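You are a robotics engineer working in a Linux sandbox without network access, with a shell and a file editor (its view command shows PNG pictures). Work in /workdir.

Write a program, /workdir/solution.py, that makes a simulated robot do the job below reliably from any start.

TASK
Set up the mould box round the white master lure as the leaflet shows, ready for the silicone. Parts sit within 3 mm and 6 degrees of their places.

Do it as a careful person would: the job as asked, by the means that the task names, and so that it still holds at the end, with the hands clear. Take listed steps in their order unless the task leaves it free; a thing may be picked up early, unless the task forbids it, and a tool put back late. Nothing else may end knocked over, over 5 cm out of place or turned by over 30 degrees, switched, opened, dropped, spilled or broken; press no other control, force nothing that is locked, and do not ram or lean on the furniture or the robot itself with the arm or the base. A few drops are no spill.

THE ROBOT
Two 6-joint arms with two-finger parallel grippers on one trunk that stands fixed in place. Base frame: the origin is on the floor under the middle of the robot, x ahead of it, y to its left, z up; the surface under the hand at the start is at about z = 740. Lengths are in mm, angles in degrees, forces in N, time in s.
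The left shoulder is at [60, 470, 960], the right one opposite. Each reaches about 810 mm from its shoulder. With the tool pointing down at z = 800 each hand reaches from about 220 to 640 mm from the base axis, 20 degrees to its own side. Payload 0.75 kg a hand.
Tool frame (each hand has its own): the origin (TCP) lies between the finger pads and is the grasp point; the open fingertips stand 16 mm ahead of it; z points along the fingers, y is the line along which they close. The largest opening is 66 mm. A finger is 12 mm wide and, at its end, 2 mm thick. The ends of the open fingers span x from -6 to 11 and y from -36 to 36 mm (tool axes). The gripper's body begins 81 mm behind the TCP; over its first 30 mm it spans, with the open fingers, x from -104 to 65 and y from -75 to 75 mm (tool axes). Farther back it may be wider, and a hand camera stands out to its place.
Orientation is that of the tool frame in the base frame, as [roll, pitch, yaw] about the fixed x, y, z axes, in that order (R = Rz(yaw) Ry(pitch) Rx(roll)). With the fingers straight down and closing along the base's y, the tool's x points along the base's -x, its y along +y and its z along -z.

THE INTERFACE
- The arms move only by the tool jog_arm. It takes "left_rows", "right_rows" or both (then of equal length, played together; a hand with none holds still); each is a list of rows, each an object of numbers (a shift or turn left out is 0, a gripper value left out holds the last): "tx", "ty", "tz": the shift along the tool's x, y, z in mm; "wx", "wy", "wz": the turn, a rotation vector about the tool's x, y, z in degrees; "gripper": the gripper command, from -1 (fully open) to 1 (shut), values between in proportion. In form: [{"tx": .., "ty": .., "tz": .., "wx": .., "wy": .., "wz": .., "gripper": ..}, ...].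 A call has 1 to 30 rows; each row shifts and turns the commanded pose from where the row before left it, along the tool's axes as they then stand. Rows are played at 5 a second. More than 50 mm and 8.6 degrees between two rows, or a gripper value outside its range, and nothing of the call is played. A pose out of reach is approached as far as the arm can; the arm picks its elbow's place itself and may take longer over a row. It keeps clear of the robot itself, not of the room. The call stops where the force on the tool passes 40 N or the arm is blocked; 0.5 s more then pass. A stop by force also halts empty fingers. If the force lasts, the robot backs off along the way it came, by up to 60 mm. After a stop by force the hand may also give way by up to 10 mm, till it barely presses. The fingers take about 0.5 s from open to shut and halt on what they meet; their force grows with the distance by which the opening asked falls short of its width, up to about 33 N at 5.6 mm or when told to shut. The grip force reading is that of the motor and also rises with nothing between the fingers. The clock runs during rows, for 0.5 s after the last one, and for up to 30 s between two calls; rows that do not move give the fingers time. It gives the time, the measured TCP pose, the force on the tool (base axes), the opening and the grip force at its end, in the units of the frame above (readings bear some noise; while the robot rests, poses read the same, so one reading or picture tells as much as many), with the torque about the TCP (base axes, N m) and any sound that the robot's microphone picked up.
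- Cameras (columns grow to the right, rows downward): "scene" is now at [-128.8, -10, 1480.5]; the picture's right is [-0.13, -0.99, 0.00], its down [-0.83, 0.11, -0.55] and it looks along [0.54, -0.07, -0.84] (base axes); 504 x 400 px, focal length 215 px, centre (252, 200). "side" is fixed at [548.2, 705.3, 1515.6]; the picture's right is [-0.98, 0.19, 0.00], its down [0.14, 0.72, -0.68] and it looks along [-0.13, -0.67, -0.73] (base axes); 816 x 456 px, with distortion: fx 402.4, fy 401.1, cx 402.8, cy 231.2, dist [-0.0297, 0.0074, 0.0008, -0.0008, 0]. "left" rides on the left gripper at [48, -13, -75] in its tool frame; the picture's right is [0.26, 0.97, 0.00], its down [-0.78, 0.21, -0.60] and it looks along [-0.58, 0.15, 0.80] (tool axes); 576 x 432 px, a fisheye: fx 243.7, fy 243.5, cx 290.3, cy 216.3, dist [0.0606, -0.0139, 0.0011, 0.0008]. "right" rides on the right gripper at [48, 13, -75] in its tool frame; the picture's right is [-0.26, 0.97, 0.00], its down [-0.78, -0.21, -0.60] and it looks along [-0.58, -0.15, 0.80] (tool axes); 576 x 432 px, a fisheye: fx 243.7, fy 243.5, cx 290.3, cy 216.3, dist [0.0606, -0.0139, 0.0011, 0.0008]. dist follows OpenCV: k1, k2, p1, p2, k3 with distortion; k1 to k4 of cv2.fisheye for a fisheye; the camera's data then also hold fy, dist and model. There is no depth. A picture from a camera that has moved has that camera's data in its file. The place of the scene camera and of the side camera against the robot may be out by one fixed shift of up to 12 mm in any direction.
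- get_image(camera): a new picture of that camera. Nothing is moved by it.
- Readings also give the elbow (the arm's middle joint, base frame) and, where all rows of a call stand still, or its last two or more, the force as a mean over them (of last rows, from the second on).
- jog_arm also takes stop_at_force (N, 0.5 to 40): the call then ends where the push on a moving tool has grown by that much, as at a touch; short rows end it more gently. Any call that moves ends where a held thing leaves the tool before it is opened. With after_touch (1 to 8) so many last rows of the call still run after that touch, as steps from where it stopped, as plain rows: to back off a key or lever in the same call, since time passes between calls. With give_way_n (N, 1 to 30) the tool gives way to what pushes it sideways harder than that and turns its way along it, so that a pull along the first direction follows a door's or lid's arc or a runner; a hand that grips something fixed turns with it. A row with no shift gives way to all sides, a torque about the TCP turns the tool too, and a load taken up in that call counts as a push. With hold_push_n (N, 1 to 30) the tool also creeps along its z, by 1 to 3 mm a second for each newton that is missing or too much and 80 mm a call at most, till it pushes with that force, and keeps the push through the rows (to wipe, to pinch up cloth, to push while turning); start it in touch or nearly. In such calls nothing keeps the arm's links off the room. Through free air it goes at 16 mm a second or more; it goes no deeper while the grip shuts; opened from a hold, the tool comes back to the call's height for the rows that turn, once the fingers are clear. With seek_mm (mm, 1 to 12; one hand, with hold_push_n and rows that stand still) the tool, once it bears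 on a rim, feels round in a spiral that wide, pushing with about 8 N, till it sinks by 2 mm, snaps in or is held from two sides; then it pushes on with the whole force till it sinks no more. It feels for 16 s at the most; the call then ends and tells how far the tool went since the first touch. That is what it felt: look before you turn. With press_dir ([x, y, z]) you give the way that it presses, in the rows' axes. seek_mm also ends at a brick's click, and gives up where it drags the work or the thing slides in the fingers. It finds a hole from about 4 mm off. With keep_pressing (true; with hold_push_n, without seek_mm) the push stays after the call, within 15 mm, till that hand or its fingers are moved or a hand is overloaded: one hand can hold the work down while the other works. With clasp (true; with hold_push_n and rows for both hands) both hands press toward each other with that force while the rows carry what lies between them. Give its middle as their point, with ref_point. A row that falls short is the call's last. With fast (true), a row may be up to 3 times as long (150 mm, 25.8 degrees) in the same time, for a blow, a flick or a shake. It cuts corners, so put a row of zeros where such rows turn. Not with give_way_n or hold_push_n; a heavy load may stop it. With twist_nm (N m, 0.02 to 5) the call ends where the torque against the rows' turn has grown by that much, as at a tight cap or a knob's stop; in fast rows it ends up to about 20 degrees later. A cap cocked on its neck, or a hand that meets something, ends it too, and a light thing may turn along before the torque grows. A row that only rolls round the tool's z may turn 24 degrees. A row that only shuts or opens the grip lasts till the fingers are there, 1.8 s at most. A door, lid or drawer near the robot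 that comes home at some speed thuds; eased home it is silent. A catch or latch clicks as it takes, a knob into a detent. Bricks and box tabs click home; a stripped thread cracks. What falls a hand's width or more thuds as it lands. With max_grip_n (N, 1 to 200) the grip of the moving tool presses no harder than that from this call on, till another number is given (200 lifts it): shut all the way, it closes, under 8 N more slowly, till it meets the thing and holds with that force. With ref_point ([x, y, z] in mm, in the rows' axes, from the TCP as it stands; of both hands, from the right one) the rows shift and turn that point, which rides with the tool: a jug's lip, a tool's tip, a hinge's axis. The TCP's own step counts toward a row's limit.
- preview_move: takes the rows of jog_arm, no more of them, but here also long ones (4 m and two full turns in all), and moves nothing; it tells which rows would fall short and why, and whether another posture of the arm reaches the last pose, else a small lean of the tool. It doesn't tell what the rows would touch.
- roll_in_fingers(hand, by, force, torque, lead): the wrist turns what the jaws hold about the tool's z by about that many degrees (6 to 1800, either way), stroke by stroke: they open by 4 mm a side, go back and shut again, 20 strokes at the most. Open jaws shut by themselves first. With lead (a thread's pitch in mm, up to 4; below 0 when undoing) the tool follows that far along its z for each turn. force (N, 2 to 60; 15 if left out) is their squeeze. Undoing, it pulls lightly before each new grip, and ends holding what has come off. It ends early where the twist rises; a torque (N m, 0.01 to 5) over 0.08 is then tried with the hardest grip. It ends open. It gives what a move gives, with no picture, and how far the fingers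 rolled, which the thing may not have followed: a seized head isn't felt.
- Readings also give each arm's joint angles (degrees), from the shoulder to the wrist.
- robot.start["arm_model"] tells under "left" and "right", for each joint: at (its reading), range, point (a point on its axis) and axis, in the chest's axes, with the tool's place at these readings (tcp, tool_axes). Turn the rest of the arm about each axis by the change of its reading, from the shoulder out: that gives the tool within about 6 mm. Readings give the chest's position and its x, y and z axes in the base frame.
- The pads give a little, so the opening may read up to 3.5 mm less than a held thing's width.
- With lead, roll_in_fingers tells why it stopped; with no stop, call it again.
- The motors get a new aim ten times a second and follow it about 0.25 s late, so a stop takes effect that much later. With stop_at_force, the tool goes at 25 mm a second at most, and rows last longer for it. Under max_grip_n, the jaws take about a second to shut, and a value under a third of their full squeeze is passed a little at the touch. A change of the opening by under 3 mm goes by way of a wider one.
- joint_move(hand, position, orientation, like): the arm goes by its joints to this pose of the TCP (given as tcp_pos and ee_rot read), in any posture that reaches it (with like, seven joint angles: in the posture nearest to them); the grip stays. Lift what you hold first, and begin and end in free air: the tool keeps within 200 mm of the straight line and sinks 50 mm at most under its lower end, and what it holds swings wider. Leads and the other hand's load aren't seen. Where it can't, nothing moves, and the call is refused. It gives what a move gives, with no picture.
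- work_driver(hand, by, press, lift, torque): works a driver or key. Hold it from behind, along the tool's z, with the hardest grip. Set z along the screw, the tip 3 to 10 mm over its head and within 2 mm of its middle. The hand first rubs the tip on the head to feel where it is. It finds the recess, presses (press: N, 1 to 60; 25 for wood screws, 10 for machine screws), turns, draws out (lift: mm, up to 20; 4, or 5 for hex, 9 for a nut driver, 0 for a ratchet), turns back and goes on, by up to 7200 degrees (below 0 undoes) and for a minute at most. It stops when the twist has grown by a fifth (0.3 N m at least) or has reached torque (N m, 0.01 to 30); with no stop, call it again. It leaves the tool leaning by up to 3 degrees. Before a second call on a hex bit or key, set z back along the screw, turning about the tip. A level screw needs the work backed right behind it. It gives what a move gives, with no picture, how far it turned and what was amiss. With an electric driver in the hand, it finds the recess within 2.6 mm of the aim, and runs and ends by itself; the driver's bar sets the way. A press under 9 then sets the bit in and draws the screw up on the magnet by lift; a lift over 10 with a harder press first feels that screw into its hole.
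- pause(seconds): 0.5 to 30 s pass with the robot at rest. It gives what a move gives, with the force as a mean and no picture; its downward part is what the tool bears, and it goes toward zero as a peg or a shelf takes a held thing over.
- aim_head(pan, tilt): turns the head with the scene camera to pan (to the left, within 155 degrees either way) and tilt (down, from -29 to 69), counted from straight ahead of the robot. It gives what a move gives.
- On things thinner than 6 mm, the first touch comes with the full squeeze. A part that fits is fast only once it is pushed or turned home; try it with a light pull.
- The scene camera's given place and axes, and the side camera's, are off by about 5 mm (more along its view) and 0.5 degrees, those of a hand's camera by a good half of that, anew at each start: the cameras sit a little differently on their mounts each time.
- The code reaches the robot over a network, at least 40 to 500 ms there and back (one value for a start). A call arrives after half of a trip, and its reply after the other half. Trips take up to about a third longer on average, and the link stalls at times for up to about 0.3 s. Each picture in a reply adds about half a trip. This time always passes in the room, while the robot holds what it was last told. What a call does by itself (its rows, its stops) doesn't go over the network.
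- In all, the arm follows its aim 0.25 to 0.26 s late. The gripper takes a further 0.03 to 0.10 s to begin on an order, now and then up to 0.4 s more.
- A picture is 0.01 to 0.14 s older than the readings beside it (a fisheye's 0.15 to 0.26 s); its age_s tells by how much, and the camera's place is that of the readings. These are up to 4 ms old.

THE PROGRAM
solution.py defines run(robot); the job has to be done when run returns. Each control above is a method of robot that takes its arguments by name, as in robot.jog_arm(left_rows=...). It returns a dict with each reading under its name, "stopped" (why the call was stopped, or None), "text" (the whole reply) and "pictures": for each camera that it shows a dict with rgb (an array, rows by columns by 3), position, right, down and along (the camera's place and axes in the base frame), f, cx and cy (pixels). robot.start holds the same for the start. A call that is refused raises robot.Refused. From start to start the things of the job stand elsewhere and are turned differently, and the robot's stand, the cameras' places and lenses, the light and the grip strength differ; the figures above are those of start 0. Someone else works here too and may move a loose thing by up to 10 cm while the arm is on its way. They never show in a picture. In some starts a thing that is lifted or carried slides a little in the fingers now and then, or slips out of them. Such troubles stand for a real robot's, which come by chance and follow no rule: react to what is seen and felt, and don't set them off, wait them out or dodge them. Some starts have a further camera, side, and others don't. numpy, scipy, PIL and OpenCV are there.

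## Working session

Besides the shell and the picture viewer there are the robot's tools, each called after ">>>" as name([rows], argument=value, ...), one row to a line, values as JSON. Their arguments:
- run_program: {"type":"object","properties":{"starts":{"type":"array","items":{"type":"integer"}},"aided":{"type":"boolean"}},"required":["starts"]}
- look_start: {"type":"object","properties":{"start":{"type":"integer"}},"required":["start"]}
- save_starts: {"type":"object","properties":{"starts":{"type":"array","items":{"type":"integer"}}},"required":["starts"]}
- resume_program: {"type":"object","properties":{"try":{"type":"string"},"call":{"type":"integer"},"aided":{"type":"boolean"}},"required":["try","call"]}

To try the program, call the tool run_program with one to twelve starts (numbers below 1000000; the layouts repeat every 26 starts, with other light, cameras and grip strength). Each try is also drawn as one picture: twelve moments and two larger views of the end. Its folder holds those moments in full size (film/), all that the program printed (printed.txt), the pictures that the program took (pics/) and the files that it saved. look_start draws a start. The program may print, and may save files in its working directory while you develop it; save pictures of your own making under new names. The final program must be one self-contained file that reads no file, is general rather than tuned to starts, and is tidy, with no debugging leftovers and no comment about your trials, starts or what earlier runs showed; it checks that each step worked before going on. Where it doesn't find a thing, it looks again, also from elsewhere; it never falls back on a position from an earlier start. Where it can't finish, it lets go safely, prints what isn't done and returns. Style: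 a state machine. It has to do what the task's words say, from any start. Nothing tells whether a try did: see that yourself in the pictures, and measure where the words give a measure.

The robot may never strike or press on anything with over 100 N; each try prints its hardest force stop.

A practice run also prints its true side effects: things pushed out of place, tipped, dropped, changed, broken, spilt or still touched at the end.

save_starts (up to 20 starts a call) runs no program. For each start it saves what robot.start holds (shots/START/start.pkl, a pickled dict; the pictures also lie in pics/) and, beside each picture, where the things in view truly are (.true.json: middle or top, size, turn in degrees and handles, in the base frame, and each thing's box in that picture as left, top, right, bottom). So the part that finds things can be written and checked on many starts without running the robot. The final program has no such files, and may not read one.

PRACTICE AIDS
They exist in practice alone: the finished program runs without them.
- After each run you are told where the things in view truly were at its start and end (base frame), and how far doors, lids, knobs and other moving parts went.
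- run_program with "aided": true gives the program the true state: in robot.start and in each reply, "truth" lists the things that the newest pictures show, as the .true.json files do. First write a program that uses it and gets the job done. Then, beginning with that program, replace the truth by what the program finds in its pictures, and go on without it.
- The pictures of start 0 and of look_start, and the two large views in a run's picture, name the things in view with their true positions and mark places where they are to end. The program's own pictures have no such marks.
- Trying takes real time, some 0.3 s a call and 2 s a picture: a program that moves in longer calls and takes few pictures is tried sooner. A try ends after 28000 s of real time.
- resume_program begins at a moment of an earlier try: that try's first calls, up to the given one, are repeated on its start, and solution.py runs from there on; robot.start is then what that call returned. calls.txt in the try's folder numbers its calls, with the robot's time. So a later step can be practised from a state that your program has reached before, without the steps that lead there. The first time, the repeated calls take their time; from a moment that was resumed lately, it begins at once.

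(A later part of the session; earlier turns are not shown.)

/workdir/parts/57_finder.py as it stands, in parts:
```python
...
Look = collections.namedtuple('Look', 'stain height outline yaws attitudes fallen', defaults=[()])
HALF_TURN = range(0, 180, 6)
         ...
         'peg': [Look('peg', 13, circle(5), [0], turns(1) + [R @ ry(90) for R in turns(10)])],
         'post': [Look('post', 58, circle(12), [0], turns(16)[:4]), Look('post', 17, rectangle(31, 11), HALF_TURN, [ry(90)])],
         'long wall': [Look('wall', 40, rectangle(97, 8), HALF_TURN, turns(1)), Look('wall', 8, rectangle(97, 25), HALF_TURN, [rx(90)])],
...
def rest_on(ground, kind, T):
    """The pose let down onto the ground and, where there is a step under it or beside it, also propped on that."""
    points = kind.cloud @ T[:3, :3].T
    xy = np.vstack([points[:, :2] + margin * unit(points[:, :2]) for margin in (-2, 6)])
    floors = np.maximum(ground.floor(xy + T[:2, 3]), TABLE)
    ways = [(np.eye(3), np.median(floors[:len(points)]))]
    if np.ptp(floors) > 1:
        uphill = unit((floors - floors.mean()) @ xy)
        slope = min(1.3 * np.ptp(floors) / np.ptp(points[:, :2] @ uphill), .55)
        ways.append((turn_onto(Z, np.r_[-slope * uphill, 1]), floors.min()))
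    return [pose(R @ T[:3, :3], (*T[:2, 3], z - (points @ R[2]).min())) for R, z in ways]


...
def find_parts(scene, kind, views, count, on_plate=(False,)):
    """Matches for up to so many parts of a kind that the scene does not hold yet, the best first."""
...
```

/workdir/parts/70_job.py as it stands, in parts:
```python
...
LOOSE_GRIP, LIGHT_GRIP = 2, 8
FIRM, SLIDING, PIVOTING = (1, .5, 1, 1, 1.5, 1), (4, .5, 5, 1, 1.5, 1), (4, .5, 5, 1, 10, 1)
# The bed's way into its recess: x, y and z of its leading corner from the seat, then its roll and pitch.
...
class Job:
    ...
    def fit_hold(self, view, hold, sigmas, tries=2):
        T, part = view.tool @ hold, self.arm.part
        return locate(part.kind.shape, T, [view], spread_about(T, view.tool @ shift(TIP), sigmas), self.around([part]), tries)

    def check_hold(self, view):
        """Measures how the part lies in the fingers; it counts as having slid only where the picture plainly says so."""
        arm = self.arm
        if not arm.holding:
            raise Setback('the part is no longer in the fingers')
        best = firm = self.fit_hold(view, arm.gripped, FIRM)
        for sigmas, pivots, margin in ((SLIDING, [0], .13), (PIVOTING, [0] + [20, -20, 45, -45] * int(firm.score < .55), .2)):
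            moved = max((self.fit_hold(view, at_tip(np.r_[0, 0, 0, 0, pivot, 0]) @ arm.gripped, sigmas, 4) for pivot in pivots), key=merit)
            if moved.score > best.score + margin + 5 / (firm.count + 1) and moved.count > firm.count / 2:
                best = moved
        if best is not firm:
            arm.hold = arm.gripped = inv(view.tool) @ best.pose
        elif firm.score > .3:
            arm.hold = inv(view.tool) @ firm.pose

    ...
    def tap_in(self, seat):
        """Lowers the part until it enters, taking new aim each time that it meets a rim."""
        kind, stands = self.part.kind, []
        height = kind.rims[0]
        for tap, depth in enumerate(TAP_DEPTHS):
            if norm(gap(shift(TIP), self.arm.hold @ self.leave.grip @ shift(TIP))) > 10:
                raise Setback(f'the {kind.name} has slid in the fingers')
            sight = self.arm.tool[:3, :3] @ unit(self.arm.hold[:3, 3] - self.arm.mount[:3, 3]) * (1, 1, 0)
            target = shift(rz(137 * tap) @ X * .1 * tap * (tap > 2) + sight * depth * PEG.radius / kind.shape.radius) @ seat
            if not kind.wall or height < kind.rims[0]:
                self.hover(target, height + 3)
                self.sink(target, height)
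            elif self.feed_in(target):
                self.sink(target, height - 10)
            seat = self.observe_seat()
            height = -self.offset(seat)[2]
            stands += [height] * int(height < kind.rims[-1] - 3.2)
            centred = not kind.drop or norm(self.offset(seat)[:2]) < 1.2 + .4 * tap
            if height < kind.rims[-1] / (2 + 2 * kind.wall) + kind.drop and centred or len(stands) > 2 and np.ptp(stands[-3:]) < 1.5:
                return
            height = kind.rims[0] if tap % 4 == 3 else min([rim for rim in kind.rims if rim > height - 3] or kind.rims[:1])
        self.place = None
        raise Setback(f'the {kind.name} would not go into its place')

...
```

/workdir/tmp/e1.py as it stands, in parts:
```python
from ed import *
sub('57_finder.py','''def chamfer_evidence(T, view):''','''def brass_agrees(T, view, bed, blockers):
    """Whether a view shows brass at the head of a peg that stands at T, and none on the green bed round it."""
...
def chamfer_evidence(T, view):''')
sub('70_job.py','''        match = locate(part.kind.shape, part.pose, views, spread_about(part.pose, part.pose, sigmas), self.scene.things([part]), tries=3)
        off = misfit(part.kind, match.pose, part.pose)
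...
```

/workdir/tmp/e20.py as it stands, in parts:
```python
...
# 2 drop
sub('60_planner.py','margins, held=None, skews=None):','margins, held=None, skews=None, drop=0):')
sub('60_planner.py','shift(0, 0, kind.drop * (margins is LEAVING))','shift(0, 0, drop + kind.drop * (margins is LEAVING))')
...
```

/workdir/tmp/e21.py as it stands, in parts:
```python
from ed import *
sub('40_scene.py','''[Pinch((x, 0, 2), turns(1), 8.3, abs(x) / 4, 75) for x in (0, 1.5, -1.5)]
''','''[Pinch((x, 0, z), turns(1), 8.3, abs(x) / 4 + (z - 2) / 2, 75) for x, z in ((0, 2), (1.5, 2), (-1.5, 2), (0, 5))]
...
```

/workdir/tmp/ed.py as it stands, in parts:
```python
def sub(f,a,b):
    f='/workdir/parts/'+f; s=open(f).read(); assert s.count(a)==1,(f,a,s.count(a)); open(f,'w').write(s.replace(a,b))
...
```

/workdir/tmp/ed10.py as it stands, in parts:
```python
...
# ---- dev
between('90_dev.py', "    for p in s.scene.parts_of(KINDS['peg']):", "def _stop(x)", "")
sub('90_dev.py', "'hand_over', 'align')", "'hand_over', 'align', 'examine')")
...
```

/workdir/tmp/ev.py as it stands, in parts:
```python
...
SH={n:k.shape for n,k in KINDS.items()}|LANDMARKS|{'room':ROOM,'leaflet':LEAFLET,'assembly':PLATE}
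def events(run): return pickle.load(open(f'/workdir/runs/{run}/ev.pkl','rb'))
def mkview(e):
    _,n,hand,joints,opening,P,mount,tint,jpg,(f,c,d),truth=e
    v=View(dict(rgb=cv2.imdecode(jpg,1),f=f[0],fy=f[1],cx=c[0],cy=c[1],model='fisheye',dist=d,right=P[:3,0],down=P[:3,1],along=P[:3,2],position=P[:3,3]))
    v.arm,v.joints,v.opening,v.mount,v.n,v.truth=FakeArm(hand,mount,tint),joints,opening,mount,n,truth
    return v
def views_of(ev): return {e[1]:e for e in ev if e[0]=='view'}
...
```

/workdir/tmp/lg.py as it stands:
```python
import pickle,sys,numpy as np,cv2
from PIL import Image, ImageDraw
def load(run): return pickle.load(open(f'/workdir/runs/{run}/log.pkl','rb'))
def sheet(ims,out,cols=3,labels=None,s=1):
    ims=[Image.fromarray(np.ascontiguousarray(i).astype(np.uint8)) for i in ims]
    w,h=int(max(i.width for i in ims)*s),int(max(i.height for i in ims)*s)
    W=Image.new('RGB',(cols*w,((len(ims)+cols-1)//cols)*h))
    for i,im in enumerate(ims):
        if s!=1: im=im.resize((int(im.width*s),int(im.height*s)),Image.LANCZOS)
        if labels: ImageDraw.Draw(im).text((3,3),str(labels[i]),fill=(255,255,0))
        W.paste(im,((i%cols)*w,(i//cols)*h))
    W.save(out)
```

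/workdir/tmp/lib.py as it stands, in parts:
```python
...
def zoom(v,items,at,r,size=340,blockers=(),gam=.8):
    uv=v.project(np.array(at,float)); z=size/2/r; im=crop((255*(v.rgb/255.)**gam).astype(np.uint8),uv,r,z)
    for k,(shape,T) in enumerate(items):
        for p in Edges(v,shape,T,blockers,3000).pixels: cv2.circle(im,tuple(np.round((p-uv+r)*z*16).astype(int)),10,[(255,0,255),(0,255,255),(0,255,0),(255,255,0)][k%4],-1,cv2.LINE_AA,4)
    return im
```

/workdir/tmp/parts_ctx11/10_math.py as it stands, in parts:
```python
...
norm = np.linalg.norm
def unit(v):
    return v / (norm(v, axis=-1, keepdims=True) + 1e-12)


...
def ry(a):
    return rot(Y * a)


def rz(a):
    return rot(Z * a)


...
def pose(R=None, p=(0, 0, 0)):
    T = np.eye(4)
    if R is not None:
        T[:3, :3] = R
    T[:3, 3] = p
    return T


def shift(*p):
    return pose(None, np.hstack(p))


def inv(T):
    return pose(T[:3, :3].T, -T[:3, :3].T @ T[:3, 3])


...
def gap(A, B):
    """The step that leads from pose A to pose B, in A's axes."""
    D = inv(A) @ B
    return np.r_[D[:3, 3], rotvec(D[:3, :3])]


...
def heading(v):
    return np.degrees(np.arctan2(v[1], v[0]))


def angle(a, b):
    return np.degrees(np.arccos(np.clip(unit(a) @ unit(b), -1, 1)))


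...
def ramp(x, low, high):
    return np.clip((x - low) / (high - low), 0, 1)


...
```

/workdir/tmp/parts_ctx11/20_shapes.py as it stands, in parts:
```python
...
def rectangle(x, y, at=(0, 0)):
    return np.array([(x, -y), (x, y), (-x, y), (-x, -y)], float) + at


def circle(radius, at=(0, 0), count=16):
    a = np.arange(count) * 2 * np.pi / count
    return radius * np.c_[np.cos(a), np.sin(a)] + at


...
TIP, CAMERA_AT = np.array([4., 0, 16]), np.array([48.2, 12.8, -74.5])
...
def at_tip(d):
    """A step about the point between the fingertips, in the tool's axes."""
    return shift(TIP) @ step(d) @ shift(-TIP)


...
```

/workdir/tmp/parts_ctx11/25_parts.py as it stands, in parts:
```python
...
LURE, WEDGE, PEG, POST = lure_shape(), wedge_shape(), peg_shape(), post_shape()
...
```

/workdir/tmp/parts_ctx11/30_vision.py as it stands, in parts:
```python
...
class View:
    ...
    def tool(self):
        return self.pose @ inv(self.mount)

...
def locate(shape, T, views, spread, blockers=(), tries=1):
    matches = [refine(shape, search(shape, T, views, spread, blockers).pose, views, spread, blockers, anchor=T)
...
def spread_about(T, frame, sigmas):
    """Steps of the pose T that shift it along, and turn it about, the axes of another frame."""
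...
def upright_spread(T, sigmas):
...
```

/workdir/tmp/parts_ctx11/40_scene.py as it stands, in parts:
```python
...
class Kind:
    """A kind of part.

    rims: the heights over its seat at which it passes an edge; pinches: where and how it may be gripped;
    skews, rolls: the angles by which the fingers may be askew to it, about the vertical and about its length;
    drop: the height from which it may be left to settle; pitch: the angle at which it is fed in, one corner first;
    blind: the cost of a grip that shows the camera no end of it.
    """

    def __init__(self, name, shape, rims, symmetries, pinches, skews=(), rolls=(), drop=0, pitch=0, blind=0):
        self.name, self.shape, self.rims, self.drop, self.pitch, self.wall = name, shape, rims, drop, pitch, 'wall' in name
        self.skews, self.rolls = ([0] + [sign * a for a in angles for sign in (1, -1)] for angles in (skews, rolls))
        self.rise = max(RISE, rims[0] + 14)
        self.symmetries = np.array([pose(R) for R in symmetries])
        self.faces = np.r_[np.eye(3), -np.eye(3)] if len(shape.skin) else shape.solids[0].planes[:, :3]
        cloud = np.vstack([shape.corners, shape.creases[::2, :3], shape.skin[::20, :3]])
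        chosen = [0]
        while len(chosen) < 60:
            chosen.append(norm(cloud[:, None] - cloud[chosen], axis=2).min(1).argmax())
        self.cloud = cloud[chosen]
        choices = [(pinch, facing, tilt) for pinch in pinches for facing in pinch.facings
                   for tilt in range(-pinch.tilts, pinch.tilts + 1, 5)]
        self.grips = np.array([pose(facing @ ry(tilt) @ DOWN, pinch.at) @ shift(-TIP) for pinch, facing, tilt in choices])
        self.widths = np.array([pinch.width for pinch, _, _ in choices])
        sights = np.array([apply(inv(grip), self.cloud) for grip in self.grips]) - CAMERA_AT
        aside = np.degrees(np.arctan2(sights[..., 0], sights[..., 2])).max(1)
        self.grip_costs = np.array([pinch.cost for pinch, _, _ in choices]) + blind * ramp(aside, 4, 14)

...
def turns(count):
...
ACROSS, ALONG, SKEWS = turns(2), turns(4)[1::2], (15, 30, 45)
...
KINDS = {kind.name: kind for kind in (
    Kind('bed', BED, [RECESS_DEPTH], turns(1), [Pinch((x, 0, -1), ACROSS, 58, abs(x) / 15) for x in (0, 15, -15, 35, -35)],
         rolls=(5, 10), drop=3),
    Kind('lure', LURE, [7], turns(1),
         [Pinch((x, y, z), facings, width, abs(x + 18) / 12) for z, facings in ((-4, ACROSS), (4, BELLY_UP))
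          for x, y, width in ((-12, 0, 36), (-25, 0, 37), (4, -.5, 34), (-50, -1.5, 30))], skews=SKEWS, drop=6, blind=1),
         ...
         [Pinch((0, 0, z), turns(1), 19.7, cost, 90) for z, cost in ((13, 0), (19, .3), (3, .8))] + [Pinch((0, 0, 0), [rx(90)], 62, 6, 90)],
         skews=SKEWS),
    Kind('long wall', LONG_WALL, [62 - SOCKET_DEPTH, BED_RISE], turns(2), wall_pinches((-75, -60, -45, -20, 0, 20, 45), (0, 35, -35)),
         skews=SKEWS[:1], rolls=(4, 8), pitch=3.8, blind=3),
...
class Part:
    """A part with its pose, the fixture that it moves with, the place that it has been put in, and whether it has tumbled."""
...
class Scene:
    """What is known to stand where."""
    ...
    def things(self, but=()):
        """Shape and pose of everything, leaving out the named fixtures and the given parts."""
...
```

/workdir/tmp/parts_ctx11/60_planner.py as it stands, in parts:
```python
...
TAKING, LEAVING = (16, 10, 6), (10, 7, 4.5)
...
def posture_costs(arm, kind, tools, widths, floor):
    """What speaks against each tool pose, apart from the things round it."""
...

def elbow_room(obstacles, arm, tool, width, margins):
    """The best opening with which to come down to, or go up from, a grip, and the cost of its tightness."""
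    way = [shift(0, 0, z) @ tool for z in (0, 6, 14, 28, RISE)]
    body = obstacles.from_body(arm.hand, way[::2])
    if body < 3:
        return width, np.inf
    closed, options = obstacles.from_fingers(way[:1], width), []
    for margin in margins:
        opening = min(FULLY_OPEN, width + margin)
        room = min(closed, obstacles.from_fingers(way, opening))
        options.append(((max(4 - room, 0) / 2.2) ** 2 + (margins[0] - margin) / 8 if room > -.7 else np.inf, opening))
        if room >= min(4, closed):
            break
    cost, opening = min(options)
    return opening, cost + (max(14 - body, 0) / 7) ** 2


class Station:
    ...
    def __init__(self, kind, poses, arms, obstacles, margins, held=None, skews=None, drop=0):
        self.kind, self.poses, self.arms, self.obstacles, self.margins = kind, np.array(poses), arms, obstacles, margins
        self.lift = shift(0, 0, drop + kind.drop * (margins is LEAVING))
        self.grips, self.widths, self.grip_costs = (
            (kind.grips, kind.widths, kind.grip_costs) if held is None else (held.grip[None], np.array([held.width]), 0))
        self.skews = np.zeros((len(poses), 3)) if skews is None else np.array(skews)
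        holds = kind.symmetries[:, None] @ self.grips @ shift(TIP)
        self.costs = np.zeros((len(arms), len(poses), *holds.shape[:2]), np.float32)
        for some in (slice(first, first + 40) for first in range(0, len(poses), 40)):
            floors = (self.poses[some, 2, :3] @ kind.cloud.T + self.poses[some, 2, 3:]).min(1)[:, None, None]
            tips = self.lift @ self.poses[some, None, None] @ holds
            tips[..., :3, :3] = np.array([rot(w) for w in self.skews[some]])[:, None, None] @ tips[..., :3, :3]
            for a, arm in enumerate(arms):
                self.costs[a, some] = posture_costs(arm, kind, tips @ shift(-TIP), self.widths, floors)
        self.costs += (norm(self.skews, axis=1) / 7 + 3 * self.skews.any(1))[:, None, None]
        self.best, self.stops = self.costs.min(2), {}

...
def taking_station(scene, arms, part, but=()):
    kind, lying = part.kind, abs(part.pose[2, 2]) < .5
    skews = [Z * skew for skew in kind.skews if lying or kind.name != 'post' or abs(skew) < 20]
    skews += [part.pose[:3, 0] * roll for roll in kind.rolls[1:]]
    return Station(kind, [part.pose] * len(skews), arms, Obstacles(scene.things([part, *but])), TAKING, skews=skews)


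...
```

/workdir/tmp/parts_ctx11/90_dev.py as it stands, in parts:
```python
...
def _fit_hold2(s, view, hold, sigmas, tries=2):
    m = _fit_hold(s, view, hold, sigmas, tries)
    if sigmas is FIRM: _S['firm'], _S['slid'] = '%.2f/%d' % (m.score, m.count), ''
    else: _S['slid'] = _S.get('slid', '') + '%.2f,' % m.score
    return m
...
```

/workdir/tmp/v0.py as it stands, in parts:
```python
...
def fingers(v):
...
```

```bash
cd /workdir/tmp && cat > h5.py <<'E'
from ev import *
import multiprocessing as mp
D=[o for o in pickle.load(open('h1.pkl','rb')) if o['k']=='post' and abs(o['piv'])<1.6 and o['i'] in (0,2,3,4) and norm(o['dpos'])<7]
def fit(shape,v,H,sig,tries,bl):
    T=v.tool@H; return locate(shape,T,[v],spread_about(T,v.tool@shift(TIP),sig),bl,tries)
def one(o):
    v=mkview(o['view']); v.pose=o['vpose']; r={}
    for case,piv in (('ok',0),('piv',7*(-1)**o['n'])):
        H=at_tip(np.r_[0,0,0,0,piv,0])@o['H0']
        f=fit(POST,v,H,FIRM,2,[]); s=fit(POST,v,H,SLIDING,3,[]); m=fit(POST,v,H,PIVOTING,4,[]); q=fit(POST,v,H,(1,.5,1,1,6,1),4,[])
        r[case]=[(x.score,x.count,*gap(v.tool@shift(TIP),x.pose@inv(o['H0'])@shift(TIP))[[0,2,4]]) for x in (f,s,m,q)]
    return dict(run=o['run'],n=o['n'],sight=o['sight'],r=r)
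if __name__=='__main__':
    print(len(D)); t=time.time()
    with mp.Pool(2) as p: R=p.map(one,D)
    pickle.dump(R,open('h5.pkl','wb')); print(time.time()-t)
E
OMP_NUM_THREADS=1 OPENBLAS_NUM_THREADS=1 python3 h5.py; cat > h6.py <<'E'
from lib import *
R=pickle.load(open('h5.pkl','rb'))
for lo,hi in ((0,15),(15,30),(30,55),(55,180)):
    L=[o for o in R if lo<=min(o['sight'],180-o['sight'])<hi]
    a=np.array([o['r']['ok'] for o in L]); b=np.array([o['r']['piv'] for o in L])
    print(lo,hi,len(L),'count',np.percentile(a[:,0,1],[5,50]),'firm',np.percentile(a[:,0,0],[2,10,50]),'firm piv',np.percentile(b[:,0,0],[10,50,90]),'firm err ok',np.percentile(np.abs(a[:,0,4]),[50,90]),'piv',np.percentile(np.abs(b[:,0,4]),[10,50,90]))
    for j in (2,3):
        ga=a[:,j,0]-a[:,0,0]; gb=b[:,j,0]-b[:,0,0]; w=np.abs(a[:,j,4])>3
        print('   ',j,'wrong',w.sum(),'gain ok',np.percentile(ga[w],[50,75,90,100]) if w.any() else '','gain piv',np.percentile(gb,[10,25,50,75]),'right',(np.abs(b[:,j,4])<2.5).mean().round(2))
E
python3 h6.py
```

```text
335
116.05369138717651
0 15 63 count [114. 141.] firm [0.58 0.67 0.78] firm piv [0.53 0.62 0.72] firm err ok [0.37 0.84] piv [2.46 5.13 5.98]
    2 wrong 4 gain ok [0.01 0.02 0.03 0.04] gain piv [0.07 0.11 0.15 0.19] right 0.92
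    3 wrong 1 gain ok [-0.01 -0.01 -0.01 -0.01] gain piv [0.06 0.09 0.14 0.2 ] right 0.98
15 30 153 count [145. 182.] firm [0.59 0.65 0.73] firm piv [0.53 0.64 0.74] firm err ok [0.32 0.97] piv [0.53 3.03 4.57]
    2 wrong 0 gain ok  gain piv [0.01 0.04 0.09 0.13] right 0.99
    3 wrong 1 gain ok [0.01 0.01 0.01 0.01] gain piv [0.01 0.04 0.09 0.13] right 0.99
30 55 61 count [144. 170.] firm [0.56 0.6  0.72] firm piv [0.51 0.61 0.75] firm err ok [0.4  1.02] piv [1.29 4.11 5.69]
    2 wrong 2 gain ok [0.01 0.01 0.01 0.01] gain piv [0.01 0.06 0.1  0.18] right 0.97
    3 wrong 2 gain ok [0.01 0.02 0.02 0.03] gain piv [0.03 0.05 0.1  0.15] right 0.97
55 180 58 count [ 94. 131.] firm [0.47 0.53 0.69] firm piv [0.49 0.63 0.78] firm err ok [0.3  0.83] piv [3.7  5.98 6.69]
    2 wrong 16 gain ok [0.04 0.09 0.13 0.16] gain piv [-0.02  0.01  0.06  0.13] right 0.59
    3 wrong 13 gain ok [0.02 0.08 0.1  0.12] gain piv [-0.02  0.    0.05  0.12] right 0.66
```

```bash
cd /workdir/tmp && cat > e2.py <<'E'
from ed import *
sub('40_scene.py','''    blind: the cost of a grip that shows the camera no end of it.
''','''    blind: the cost of a grip that shows the camera no end of it; swing: the angle by which it readily turns between the fingers.
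''')
sub('40_scene.py','''drop=0, pitch=0, blind=0):
        self.name, self.shape, self.rims, self.drop, self.pitch, self.wall = name, shape, rims, drop, pitch, 'wall' in name
''','''drop=0, pitch=0, blind=0, swing=1.5):
        self.name, self.shape, self.rims, self.wall = name, shape, rims, 'wall' in name
        self.drop, self.pitch, self.swing = drop, pitch, swing
''')
sub('40_scene.py','''         skews=SKEWS),
    Kind('long''','''         skews=SKEWS, swing=5),
    Kind('long''')
sub('70_job.py',"FIRM, SLIDING, PIVOTING = (1, .5, 1, 1, 1.5, 1), (4, .5, 5, 1, 1.5, 1), (4, .5, 5, 1, 10, 1)","SLIDING, PIVOTING = (4, .5, 5, 1, 1.5, 1), (4, .5, 5, 1, 10, 1)")
sub('70_job.py',"self.fit_hold(view, arm.gripped, FIRM)","self.fit_hold(view, arm.gripped, (1, .5, 1, 1, arm.part.kind.swing, 1))")
sub('90_dev.py',"if sigmas is FIRM:","if sigmas[:2] == (1, .5):")
sub('60_planner.py','''def elbow_room(''','''def grazing_costs(arm, tools):
    """A camera that looks along the table tells badly how far off the seat is."""
    return 8 * ramp(tools[..., 2, :3] @ unit(TIP - arm.mount[:3, 3]), -.65, -.25)


def elbow_room(''')
sub('60_planner.py','''                self.costs[a, some] = posture_costs(arm, kind, tips @ shift(-TIP), self.widths, floors)
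''','''                self.costs[a, some] = (posture_costs(arm, kind, tips @ shift(-TIP), self.widths, floors)
                                       + grazing_costs(arm, tips) * (margins is LEAVING))
''')
sub('70_job.py',"sight * depth * PEG.radius / kind.shape.radius","sight * depth * (PEG.radius / kind.shape.radius) ** .6")
E
python3 e2.py; cd ..; sed -n '/^ 9[0-9][0-9]/,$p' runs/020_start27/log.txt | grep -v -E "hover|sink|obs" | cut -c1-200 | head -70; head -9 runs/020_start27/log.txt | cut -c1-500
```

```text
 909.2 c496 INSPECT CHOOSE p142
 909.2 c496 CHOOSE post [ 384.4 -255.8  749.5] -> [103.0  32.0] r tilt30 o36[ 0  0 19]   cpu 125
 914.3 c498 APPROACH CHOOSE p143 0.31/68 [ 384.9 -262.8  749.7] [386.0, -252.0, 753.0]
 914.3 c498 CHOOSE post [ 384.9 -262.8  749.7] -> [-103.0   32.0] r tilt45 o36[ 0  0 13]   cpu 131
 924.0 c501 APPROACH GRASP p144 0.34/129 [ 384.6 -266.0  749.2] [386.0, -252.0, 753.0]
 934.9 c507 GRASP SETBACK the post was not gripped p145
 940.2 c510 RECOVER CHOOSE p145
 957.4 c515 INSPECT CHOOSE p147
 975.6 c523 SEARCH CHOOSE p150
 975.6 c523 CHOOSE post [ 386.0 -257.2  750.8] -> [103.0  32.0] r tilt30 o36[ 0  0 19]   cpu 143
 987.9 c525 APPROACH GRASP p151 0.25/104 [ 386.2 -262.3  749.8] [387.0, -252.0, 753.0]
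1001.0 c532 GRASP SETBACK the post was not gripped p152
1006.2 c535 RECOVER CHOOSE p152
1020.5 c540 INSPECT CHOOSE p154
1075.7 c558 SEARCH CHOOSE p161
1075.7 c558 CHOOSE post [ 341.2 -117.8  749.8] -> [103.0 -32.0] r tilt-30 o36[ 0  0 13]   cpu 171
1096.1 c560 APPROACH GRASP p162 0.77/136 [ 341.9 -117.3  749.7] [342.0, -113.0, 750.0]
1106.5 c569 GRASP p164 hold [ 2.1 -0.4  1.3  0.4  0.4  0.9] 0.76/132 0.82,0.84, o18.9 F 33.0
1164.1 c608   judge post True 0.62/154 [ 0.3  0.6 -1.0 -0.1  0.6 -0.3] [ 0.6 -0.9] 0.95/123 TRUE [-1.9 -0.3 -0.2] t180
1164.1 c608 CHECK post CHOOSE p174 0.62/154 TRUE [-1.9 -0.3 -0.2] t180
1164.1 c608 CHOOSE post [ 631.3 -223.1  770.4] -> [-103.0   32.0] r tilt-15 o36[ 0  0 13]   cpu 185
1180.4 c611 APPROACH GRASP p175 0.84/164 [ 632.0 -222.9  770.8] [633.0, -216.0, 771.0]
1190.7 c620 GRASP p177 hold [ 0.2 -0.1 -0.6 -0.2  0.5  0.2] 0.85/169 0.83,0.82, o19.1 F 32.9
1208.6 c632   judge post True 0.70/168 [ 1.2  0.4  0.4 -0.6  1.9 -0.1] [0.3 0.7] 0.80/377 TRUE [ 0.9 -0.7 -0.2] t0
1208.6 c632 CHECK post CHOOSE p181 0.70/168 TRUE [ 0.9 -0.7 -0.2] t0
1208.6 c632 CHOOSE post [ 456.6 -328.6  780.0] -> [-103.0  -32.0] r tilt-0 o36[ 0  0 13]   cpu 196
1223.0 c635 APPROACH GRASP p182 0.84/160 [ 457.1 -328.8  779.8] [459.0, -323.0, 780.0]
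1233.8 c644 GRASP p184 hold [-0.1 -0.2  1.2  0.0  0.8 -0.5] 0.76/184 0.81,0.81, o19.2 F 32.9
1251.0 c656   judge post True 0.72/159 [-0.1  0.4 -0.2  0.6  0.9 -0.4] [1.0 0.1] 0.75/393 TRUE [-0.1 -0.4 -0.2] t0
1251.0 c656 CHECK post CHOOSE p188 0.72/159 TRUE [-0.1 -0.4 -0.2] t0
1251.0 c656 CHOOSE SETBACK no way was found to move the post p188
1284.2 c659 RECOVER CHOOSE p188
1300.5 c665 INSPECT CHOOSE p190
1321.3 c672 SEARCH CHOOSE p193
1321.3 c672 CHOOSE SETBACK no way was found to move the post p193
1353.8 c674 RECOVER CHOOSE p193
1373.0 c680 INSPECT CHOOSE p195
1439.8 c699 SEARCH CHOOSE p202
1439.8 c699 CHOOSE post [ 384.6 -264.4  754.4] -> [103.0  32.0] r tilt36 o36[ 0  0 13]   cpu 279
1450.1 c701 APPROACH GRASP p203 0.18/141 [ 382.8 -268.3  754.8] [388.0, -252.0, 753.0]
1465.4 c710 GRASP p205 hold [-6.0 -0.2 -6.4 -0.4 -0.6  0.5] 0.26/143 0.42,0.38,0.30,0.39,0.33,0.33, SLID o19.1 F 32.9
1483.5 c719 SEAT SETBACK the part is no longer in the fingers p208
1488.3 c722 RECOVER CHOOSE p208
1508.1 c729 INSPECT CHOOSE p210
1530.0 c736 SEARCH CHOOSE p213
1530.0 c736 CHOOSE post [443.5  30.7 762.4] -> [103.0  32.0] l tilt13 o36[ 0  0 13]   cpu 297
1547.2 c739 APPROACH GRASP p214 0.70/110 [444.4  31.7 761.9] [443.0, 36.0, 762.0]
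1558.1 c748 GRASP p216 hold [ 1.6  0.6 -1.0 -0.7 -0.2 -0.2] 0.80/131 0.75,0.81, o19.1 F 33.0
1590.0 c767   judge post True 0.57/143 [-1.1  1.0 -0.9 -0.7 -1.5 -0.7] [ 0.8 -0.5] 0.68/374 TRUE [-0.9 -0.6 -0.2] t180
1590.0 c767 CHECK post CHOOSE p221 0.57/143 TRUE [-0.9 -0.6 -0.2] t180
1590.0 c767 CHOOSE long wall [ 550.0 -419.8  777.0] -> [ 0.0 32.0] r tilt0 o21[-60   0  10]   cpu 303
1601.0 c770 APPROACH GRASP p222 0.94/248 [ 550.4 -420.1  777.0] [553.0, -413.0, 777.0]
1612.3 c779 GRASP p224 hold [-0.0  0.1  1.3 -0.4  0.6  0.3] 0.83/67 0.84,0.85, o4.0 F 33.1
1620.3 c784     feed [ 3.2 -1.0 62.4 -0.1 -3.8 -0.3] F [9.1, 8.2, -1.7] o 4.0 33.0
1621.8 c785     feed [ 3.7 -1.5 51.2 -0.1 -3.9  0.2] F [0.6, 0.4, 2.0] o 4.0 32.9
1623.1 c786     feed [ 2.1 -1.3 51.1  0.1 -3.6 -0.1] F [8.9, 7.2, -3.1] o 4.0 33.1
1624.2 c787     feed [ 2.1 -1.3 51.2  0.1 -3.6 -0.2] F [5.9, 4.6, -3.3] o 4.0 32.9
1625.3 c788     feed [-6.5 -0.4 50.9 -0.1 -3.8 -0.2] F [9.7, 7.2, -2.4] o 4.0 33.4
1626.7 c789     feed [-5.7 -0.3 43.4  0.0  0.1 -0.2] F [-8.6, -6.3, -0.6] o 4.0 33.0
1627.8 c790     feed [-1.4 -0.4 40.7  0.2  0.2 -0.1] F [-7.3, -7.5, -1.5] o 4.0 33.2
1629.0 c792     look p227 hold [ 0.3  0.1  1.4 -0.4  0.2  0.4] 0.92/56 0.90,0.94, o4.0 [-0.9  1.6 34.4  0.3  0.4 -0.1] TRUE [-1.0 -1.6 33.8] t0
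1630.7 c794     look p228 hold [ 0.3  0.1  1.4 -0.4  0.4  0.4] 0.93/52 0.95,0.95, o4.0 [-1.7  0.7 26.3  0.3  0.5  0.1] TRUE [-0.0 -2.6 25.8] t0
1632.3 c796     look p229 hold [ 0.5  0.1  1.3 -0.4  0.4  0.3] 0.99/47 0.99,0.97, o4.0 [-1.9  0.7 17.3  0.3  0.4  0.1] TRUE [-1.0 -2.6 16.8] t0
1633.9 c798     look p230 hold [ 0.3  0.1  1.3 -0.4  0.1  0.4] 0.95/44 0.97,0.96, o4.0 [ 0.2  1.4 10.0  0.2 -0.5 -0.1] TRUE [-1.0 -0.6  9.8] t0
1639.8 c803   judge long wall True 1.00/160 [ 1.0  0.2  0.3 -0.2  0.3 -0.0] [1.0 0.7] 0.80/444 TRUE [-0.0 -0.6  0.8] t0
1639.8 c803 CHECK long wall CHOOSE p232 1.00/160 TRUE [-0.0 -0.6  0.8] t0
1639.8 c803 CHOOSE long wall [ 615.3 -420.7  777.0] -> [  0.0 -32.0] r tilt0 o21[-60   0  10]   cpu 307
1645.8 c806 APPROACH GRASP p233 0.91/247 [ 614.9 -420.6  776.9] [618.0, -413.0, 777.0]
1657.0 c815 GRASP SETBACK the part is no longer in the fingers p235
1661.0 c818 RECOVER CHOOSE p235
  95.5 c44 SURVEY p18 24 sightings [-0.7  0.4  0.0  3.5 -1.0 -1.3 -0.1  0.8  1.7 -0.0 -0.5  0.0 -0.1 -0.2 -0.4 -0.1  0.5  0.0 -1.3  0.9 -3.3  0.1 -0.6  1.4 -0.2 -0.3 -0.0  0.2  0.1  0.1] real 222 2
  95.5 c44    robot [0.0 0.0 0.0] 0.0
  95.5 c44    plate [ 460.9 -125.9  751.2] 91.3
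  95.5 c44    parts board [487.5 255.4 749.0] -10.6
  95.5 c44    walls board [ 500.0 -419.3  749.0] -0.5
  95.5 c44    room [ 292.4 -698.8  740.0] -0.4
  95.5 c44    leaflet [727.6 -82.8 740.0] -15.5
  95.5 c44    short wall [ 485 -364  777] t0; short wall [ 484 -474  777] t0; long wall [ 550 -420  777] t0; long wall [ 615 -420  777] t0; bed [403 271 756] t0; lure [723 243 749] t1; wedge [449  45 750] t0; peg [461 293 759] t0; peg [630 358 750] t0; peg [371 349 759] t0; peg [531 128 760] t0; post [ 457 -329  780] t0; post [ 494 -571  750] t90; post [ 384 -256  749] t90;
 153.0 c56 SEARCH CHOOSE p22
```

```bash
cd /workdir && python3 tmp/at.py 2>&1 | head -3; cat tmp/at.py; cat tmp/fo.py | head -40
```

```text
Traceback (most recent call last):
  File "/workdir/tmp/at.py", line 3, in <module>
    run,name,r=sys.argv[1],sys.argv[2],float(sys.argv[3]); ev=events(run); V=views_of(ev); ims,labs=[],[]
"""at.py RUN name r pics... : crops about the true place of a part, with the last fit"""
from ev import *
run,name,r=sys.argv[1],sys.argv[2],float(sys.argv[3]); ev=events(run); V=views_of(ev); ims,labs=[],[]
for n in map(int,sys.argv[4:]):
    v=mkview(V[n]); ts=[t for t in v.truth if name in t['name']]
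    if not ts: continue
    t=min(ts,key=lambda t:norm(v.eye-t['centre'])); ms=[e for e in ev if e[0]=='match' and e[1]==n and e[2] and e[2].split()[-1] in name]
    e=max(ms,key=lambda e:e[5]*e[6]/(e[6]+15)) if ms else None
    ims.append(zoom(v,[(SH[e[2]],v.pose@inv(e[7])@e[4])] if e else [],t['centre'],r,300)); labs.append('p%d t%d d%.0f %s'%(n,t['tilt'],norm(v.eye-t['centre']),'%.2f/%d'%e[5:7] if e else ''))
sheet(ims,'/workdir/tmp/a.png',5,labs)
from ev import *
import collections
S=collections.defaultdict(list)
for run in sorted(glob.glob('/workdir/runs/%s_start*'%sys.argv[1])):
    for e in events(os.path.basename(run)):
        if e[0]=='follow' and e[11] and e[12]:
            _,c,hand,q0,goal,aim,q,s0,s1,sag,fr,free,r,who=e
            d=forward(hand,q)[:3,3]-forward(hand,goal)[:3,3]; m=forward(hand,goal)[:3,3]-forward(hand,q0)[:3,3]
            S[who,'up' if s1[1]<0 else 'down','long' if norm(m)>12 else 'short'].append(np.r_[norm(d[:2]),d[2]])
for k,v in sorted(S.items()): v=np.array(v); print(k,len(v),'xy mean %.1f p90 %.1f  z mean %.1f sd %.1f'%(v[:,0].mean(),np.percentile(v[:,0],90),v[:,1].mean(),v[:,1].std()))
```

```bash
cd /workdir && python3 - <<'E'
import sys; sys.path.insert(0,'tmp')
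from ev import *
ev=events('020_start27'); V=views_of(ev); ims=[];labs=[]
for n in (143,144,145,148,149,150,151,152,191,192,203,204):
    v=mkview(V[n]); ts=[t for t in v.truth if 'post' in t['name'] and norm(np.array(t['centre'][:2])-(386,-252))<15]
    if not ts: continue
    t=ts[0]; print(n,{k:x for k,x in t.items() if k!='name'})
    ms=[e for e in ev if e[0]=='match' and e[1]==n and e[2]=='post']; e=max(ms,key=lambda e:e[5]*e[6]/(e[6]+15)) if ms else None
    ims.append(zoom(v,[(POST,e[4])] if e else [],np.array(t['centre'])-(1,5,0),244*50/norm(v.eye-t['centre']),380)); labs.append('p%d %s'%(n,'%.2f/%d'%e[5:7] if e else ''))
sheet(ims,'tmp/a.png',4,labs)
E
```

```text
143 {'centre': [386.0, -252.0, 753.0], 'size': [20.0, 20.0, 62.0], 'yaw': 180.0, 'tilt': 90, 'foot_top_z': [739.0, 768.0]}
144 {'centre': [386.0, -252.0, 753.0], 'size': [20.0, 20.0, 62.0], 'yaw': 180.0, 'tilt': 90, 'foot_top_z': [739.0, 768.0]}
145 {'centre': [386.0, -252.0, 753.0], 'size': [20.0, 20.0, 62.0], 'yaw': 180.0, 'tilt': 90, 'foot_top_z': [739.0, 768.0]}
148 {'centre': [387.0, -252.0, 753.0], 'size': [20.0, 20.0, 62.0], 'yaw': -179.0, 'tilt': 90, 'foot_top_z': [739.0, 768.0]}
149 {'centre': [387.0, -252.0, 753.0], 'size': [20.0, 20.0, 62.0], 'yaw': -179.0, 'tilt': 90, 'foot_top_z': [739.0, 768.0]}
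150 {'centre': [387.0, -252.0, 753.0], 'size': [20.0, 20.0, 62.0], 'yaw': -179.0, 'tilt': 90, 'foot_top_z': [739.0, 768.0]}
151 {'centre': [387.0, -252.0, 753.0], 'size': [20.0, 20.0, 62.0], 'yaw': -179.0, 'tilt': 90, 'foot_top_z': [739.0, 768.0]}
152 {'centre': [387.0, -252.0, 753.0], 'size': [20.0, 20.0, 62.0], 'yaw': -179.0, 'tilt': 90, 'foot_top_z': [739.0, 768.0]}
191 {'centre': [388.0, -252.0, 753.0], 'size': [20.0, 20.0, 62.0], 'yaw': -180.0, 'tilt': 90, 'foot_top_z': [739.0, 768.0]}
192 {'centre': [388.0, -252.0, 753.0], 'size': [20.0, 20.0, 62.0], 'yaw': -180.0, 'tilt': 90, 'foot_top_z': [739.0, 768.0]}
203 {'centre': [388.0, -252.0, 753.0], 'size': [20.0, 20.0, 62.0], 'yaw': -180.0, 'tilt': 90, 'foot_top_z': [739.0, 768.0]}
204 {'centre': [388.0, -252.0, 753.0], 'size': [20.0, 20.0, 62.0], 'yaw': -180.0, 'tilt': 90, 'foot_top_z': [739.0, 768.0]}
```

View /workdir/tmp/a.png

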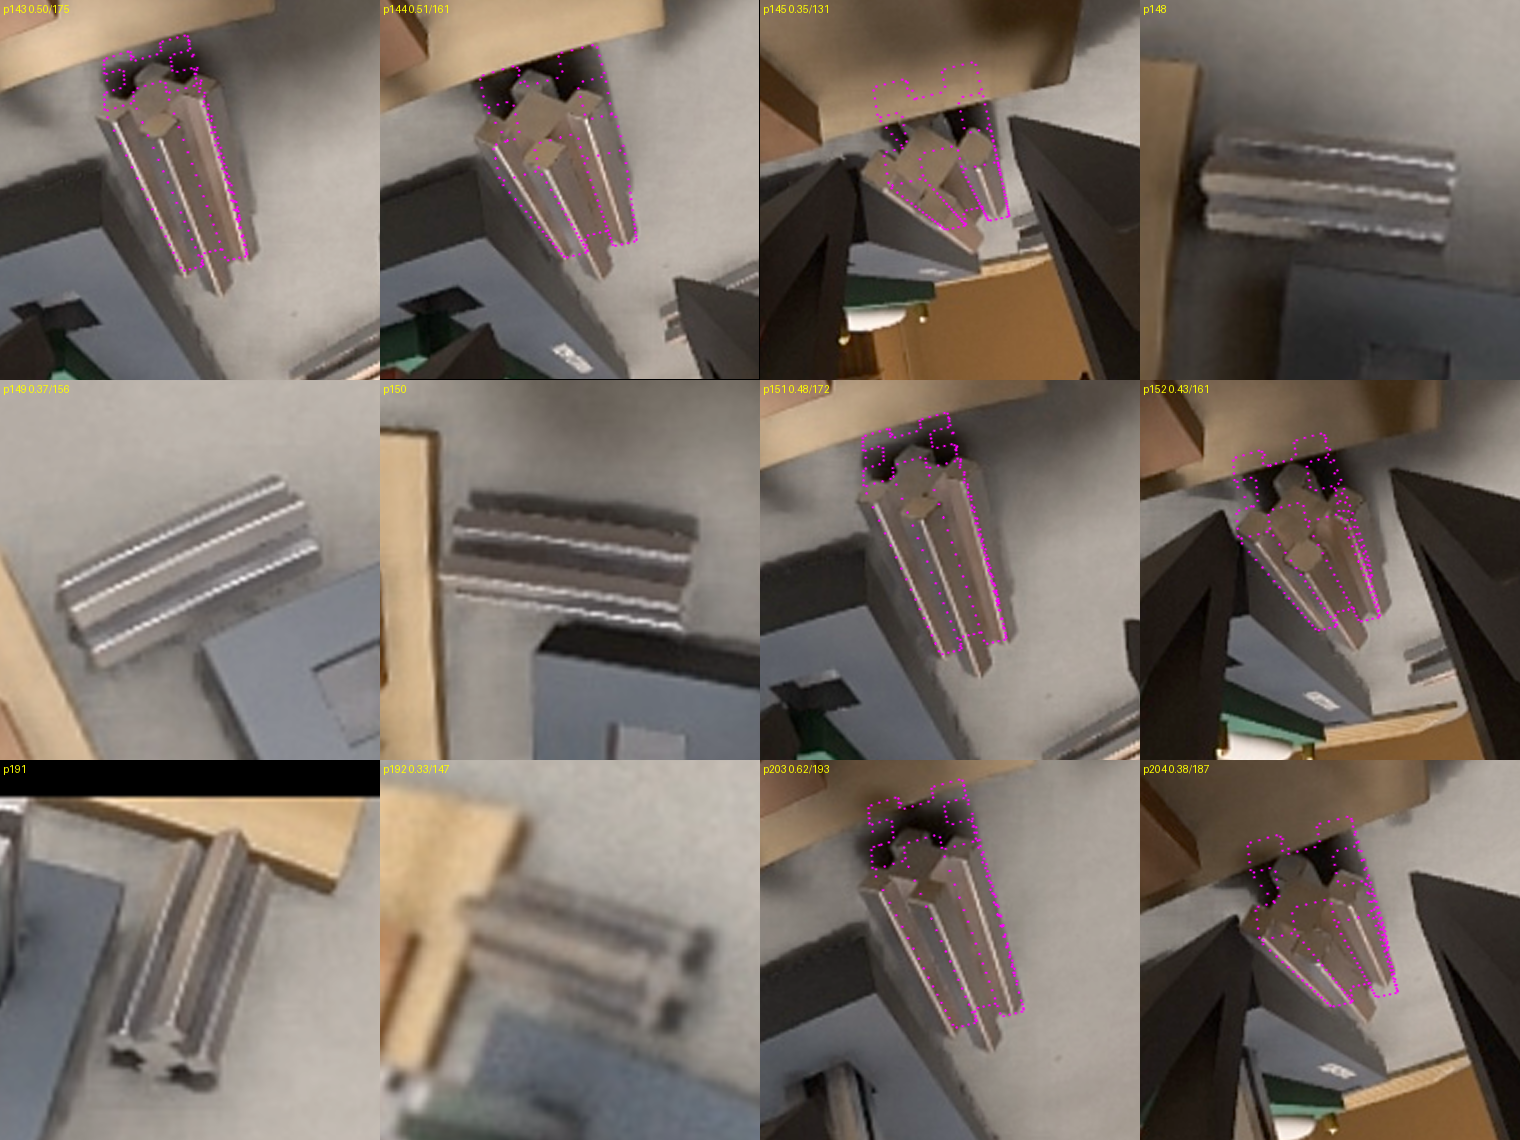

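```bash
cd /workdir/tmp && cat > e3.py <<'E'
from ed import *
sub('57_finder.py',"""'post': [Look('post', 58, circle(12), [0], turns(16)[:4]), Look('post', 17, rectangle(31, 11), HALF_TURN, [ry(90)])],""",
"""'post': [Look('post', 58, circle(12), [0], turns(16)[:4]), Look('post', 17, rectangle(31, 11), HALF_TURN, [ry(90)]),
                  Look('post', 20, rectangle(31, 12), HALF_TURN, [ry(90) @ R for R in turns(24)[2:5]])],""")
sub('57_finder.py',"for margin in (-2, 6)])","for margin in (-2, 8)])")
sub('40_scene.py',"skews=SKEWS, swing=5)","skews=SKEWS, rolls=SKEWS, swing=5)")
sub('60_planner.py',"""    skews += [part.pose[:3, 0] * roll for roll in kind.rolls[1:]]
""","""    length = part.pose[:3, np.ptp(kind.cloud, axis=0).argmax()]
    skews += [length * roll for roll in kind.rolls[1:] if abs(length[2]) < .7]
""")
E
python3 e3.py; cat > f1.py <<'E'
from ev import *
def scene_of(ev):
    e=[e for e in ev if e[0]=='scene'][0]; sc=Scene()
    for n,T in e[1].items():
        if n!='robot': sc.fixtures[n]=(SH[n],T)
    sc.parts=[Part(k,T,'walls board' if 'wall' in k else None) for k,T in e[2]]
    return sc
class A(FakeArm): pass
if __name__=='__main__':
    ev=events('020_start27'); V=views_of(ev); sc=scene_of(ev)
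    sc.parts=[p for p in sc.parts if p.kind.wall]
    kind=KINDS['post']
    for ns in ((143,),(144,),(151,),(203,),(148,149,150),(191,192,193),range(13,19)):
        vs=[mkview(V[n]) for n in ns]; t=time.time()
        f=[m for m in find_parts(sc,kind,vs,4,(False,)) if norm(m.pose[:2,3]-(386,-256))<30]
        print(ns,[('%.2f/%d'%(m.score,m.count),m.pose[:3,3].round(1),'roll %.0f'%np.degrees(np.arctan2(m.pose[2,0],m.pose[2,1])%(np.pi/2)),'pitch %.0f'%angle(m.pose[:3,2],Z)) for m in f],'%.1fs'%(time.time()-t))
E
python3 f1.py
```

```text
(143,) [('0.43/164', array([ 396.6, -239.6,  750. ]), 'roll 0', 'pitch 90')] 3.8s
(144,) [('0.63/209', array([ 384. , -262.8,  757. ]), 'roll 47', 'pitch 92')] 3.8s
(151,) [('0.60/128', array([ 386.4, -250.2,  744. ]), 'roll 88', 'pitch 92')] 3.9s
(203,) [('0.51/213', array([ 385.9, -259.9,  752.2]), 'roll 44', 'pitch 97')] 4.2s
(148, 149, 150) [('0.58/463', array([ 386. , -257.2,  750.8]), 'roll 0', 'pitch 90')] 6.8s
(191, 192, 193) [('0.55/486', array([ 387. , -253.9,  750.2]), 'roll 0', 'pitch 90')] 6.2s
range(13, 19) [('0.50/587', array([ 385.4, -254.3,  753. ]), 'roll 37', 'pitch 97')] 7.2s
```

```bash
cd /workdir/tmp && cat > f2.py <<'E'
from f1 import *
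ev=events('020_start27'); V=views_of(ev); sc=scene_of(ev); sc.parts=[p for p in sc.parts if p.kind.wall]; bl=sc.things(); ims=[]
for ns in ((143,),(144,),(151,),(203,),(149,),(191,),(148,149,150),(143,149,191)):
    vs=[mkview(V[n]) for n in ns]; out=[]
    for roll in (0,15,30,45,60,75):
        T=pose(rz(90)@ry(90)@rz(roll),(385,-257,740+9.85*(np.cos(np.radians(roll))+np.sin(np.radians(roll)))))
        m=locate(POST,T,vs,upright_spread(T,(2.5,2.5,1,1,4,4)),bl,6); out.append(m)
    b=max(out,key=merit); print(ns,['%.2f'%m.score for m in out],b.pose[:3,3],'roll %.0f'%np.degrees(np.arctan2(b.pose[2,0],b.pose[2,1])%(np.pi/2)),'yaw %.0f pitch %.0f'%(heading(b.pose[:,2]),angle(b.pose[:3,2],Z)))
    ims.append(zoom(vs[0],[(POST,b.pose)],b.pose[:3,3],244*45/norm(vs[0].eye-b.pose[:3,3]),380))
sheet(ims,'a.png',4,['']*8)
E
python3 f2.py
```

```text
(143,) ['0.50', '0.60', '0.67', '0.69', '0.45', '0.48'] [ 385.49 -257.32  753.77] roll 46 yaw 89 pitch 90
(144,) ['0.54', '0.47', '0.78', '0.77', '0.50', '0.41'] [ 385.27 -257.31  753.33] roll 46 yaw 89 pitch 90
(151,) ['0.46', '0.55', '0.43', '0.70', '0.69', '0.48'] [ 386.7  -256.78  753.95] roll 46 yaw 91 pitch 90
(203,) ['0.51', '0.52', '0.70', '0.72', '0.74', '0.49'] [ 386.5  -256.68  753.46] roll 47 yaw 90 pitch 90
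(149,) ['0.76', '0.92', '0.92', '0.67', '0.68', '0.70'] [ 382.8  -257.32  753.5 ] roll 25 yaw 91 pitch 90
(191,) ['0.64', '0.60', '0.61', '0.74', '0.73', '0.74'] [ 384.83 -256.43  751.89] roll 72 yaw 90 pitch 90
(148, 149, 150) ['0.68', '0.69', '0.61', '0.73', '0.65', '0.61'] [ 385.13 -257.16  753.37] roll 43 yaw 91 pitch 90
(143, 149, 191) ['0.61', '0.52', '0.65', '0.67', '0.59', '0.62'] [ 385.65 -256.91  753.32] roll 46 yaw 89 pitch 90
```

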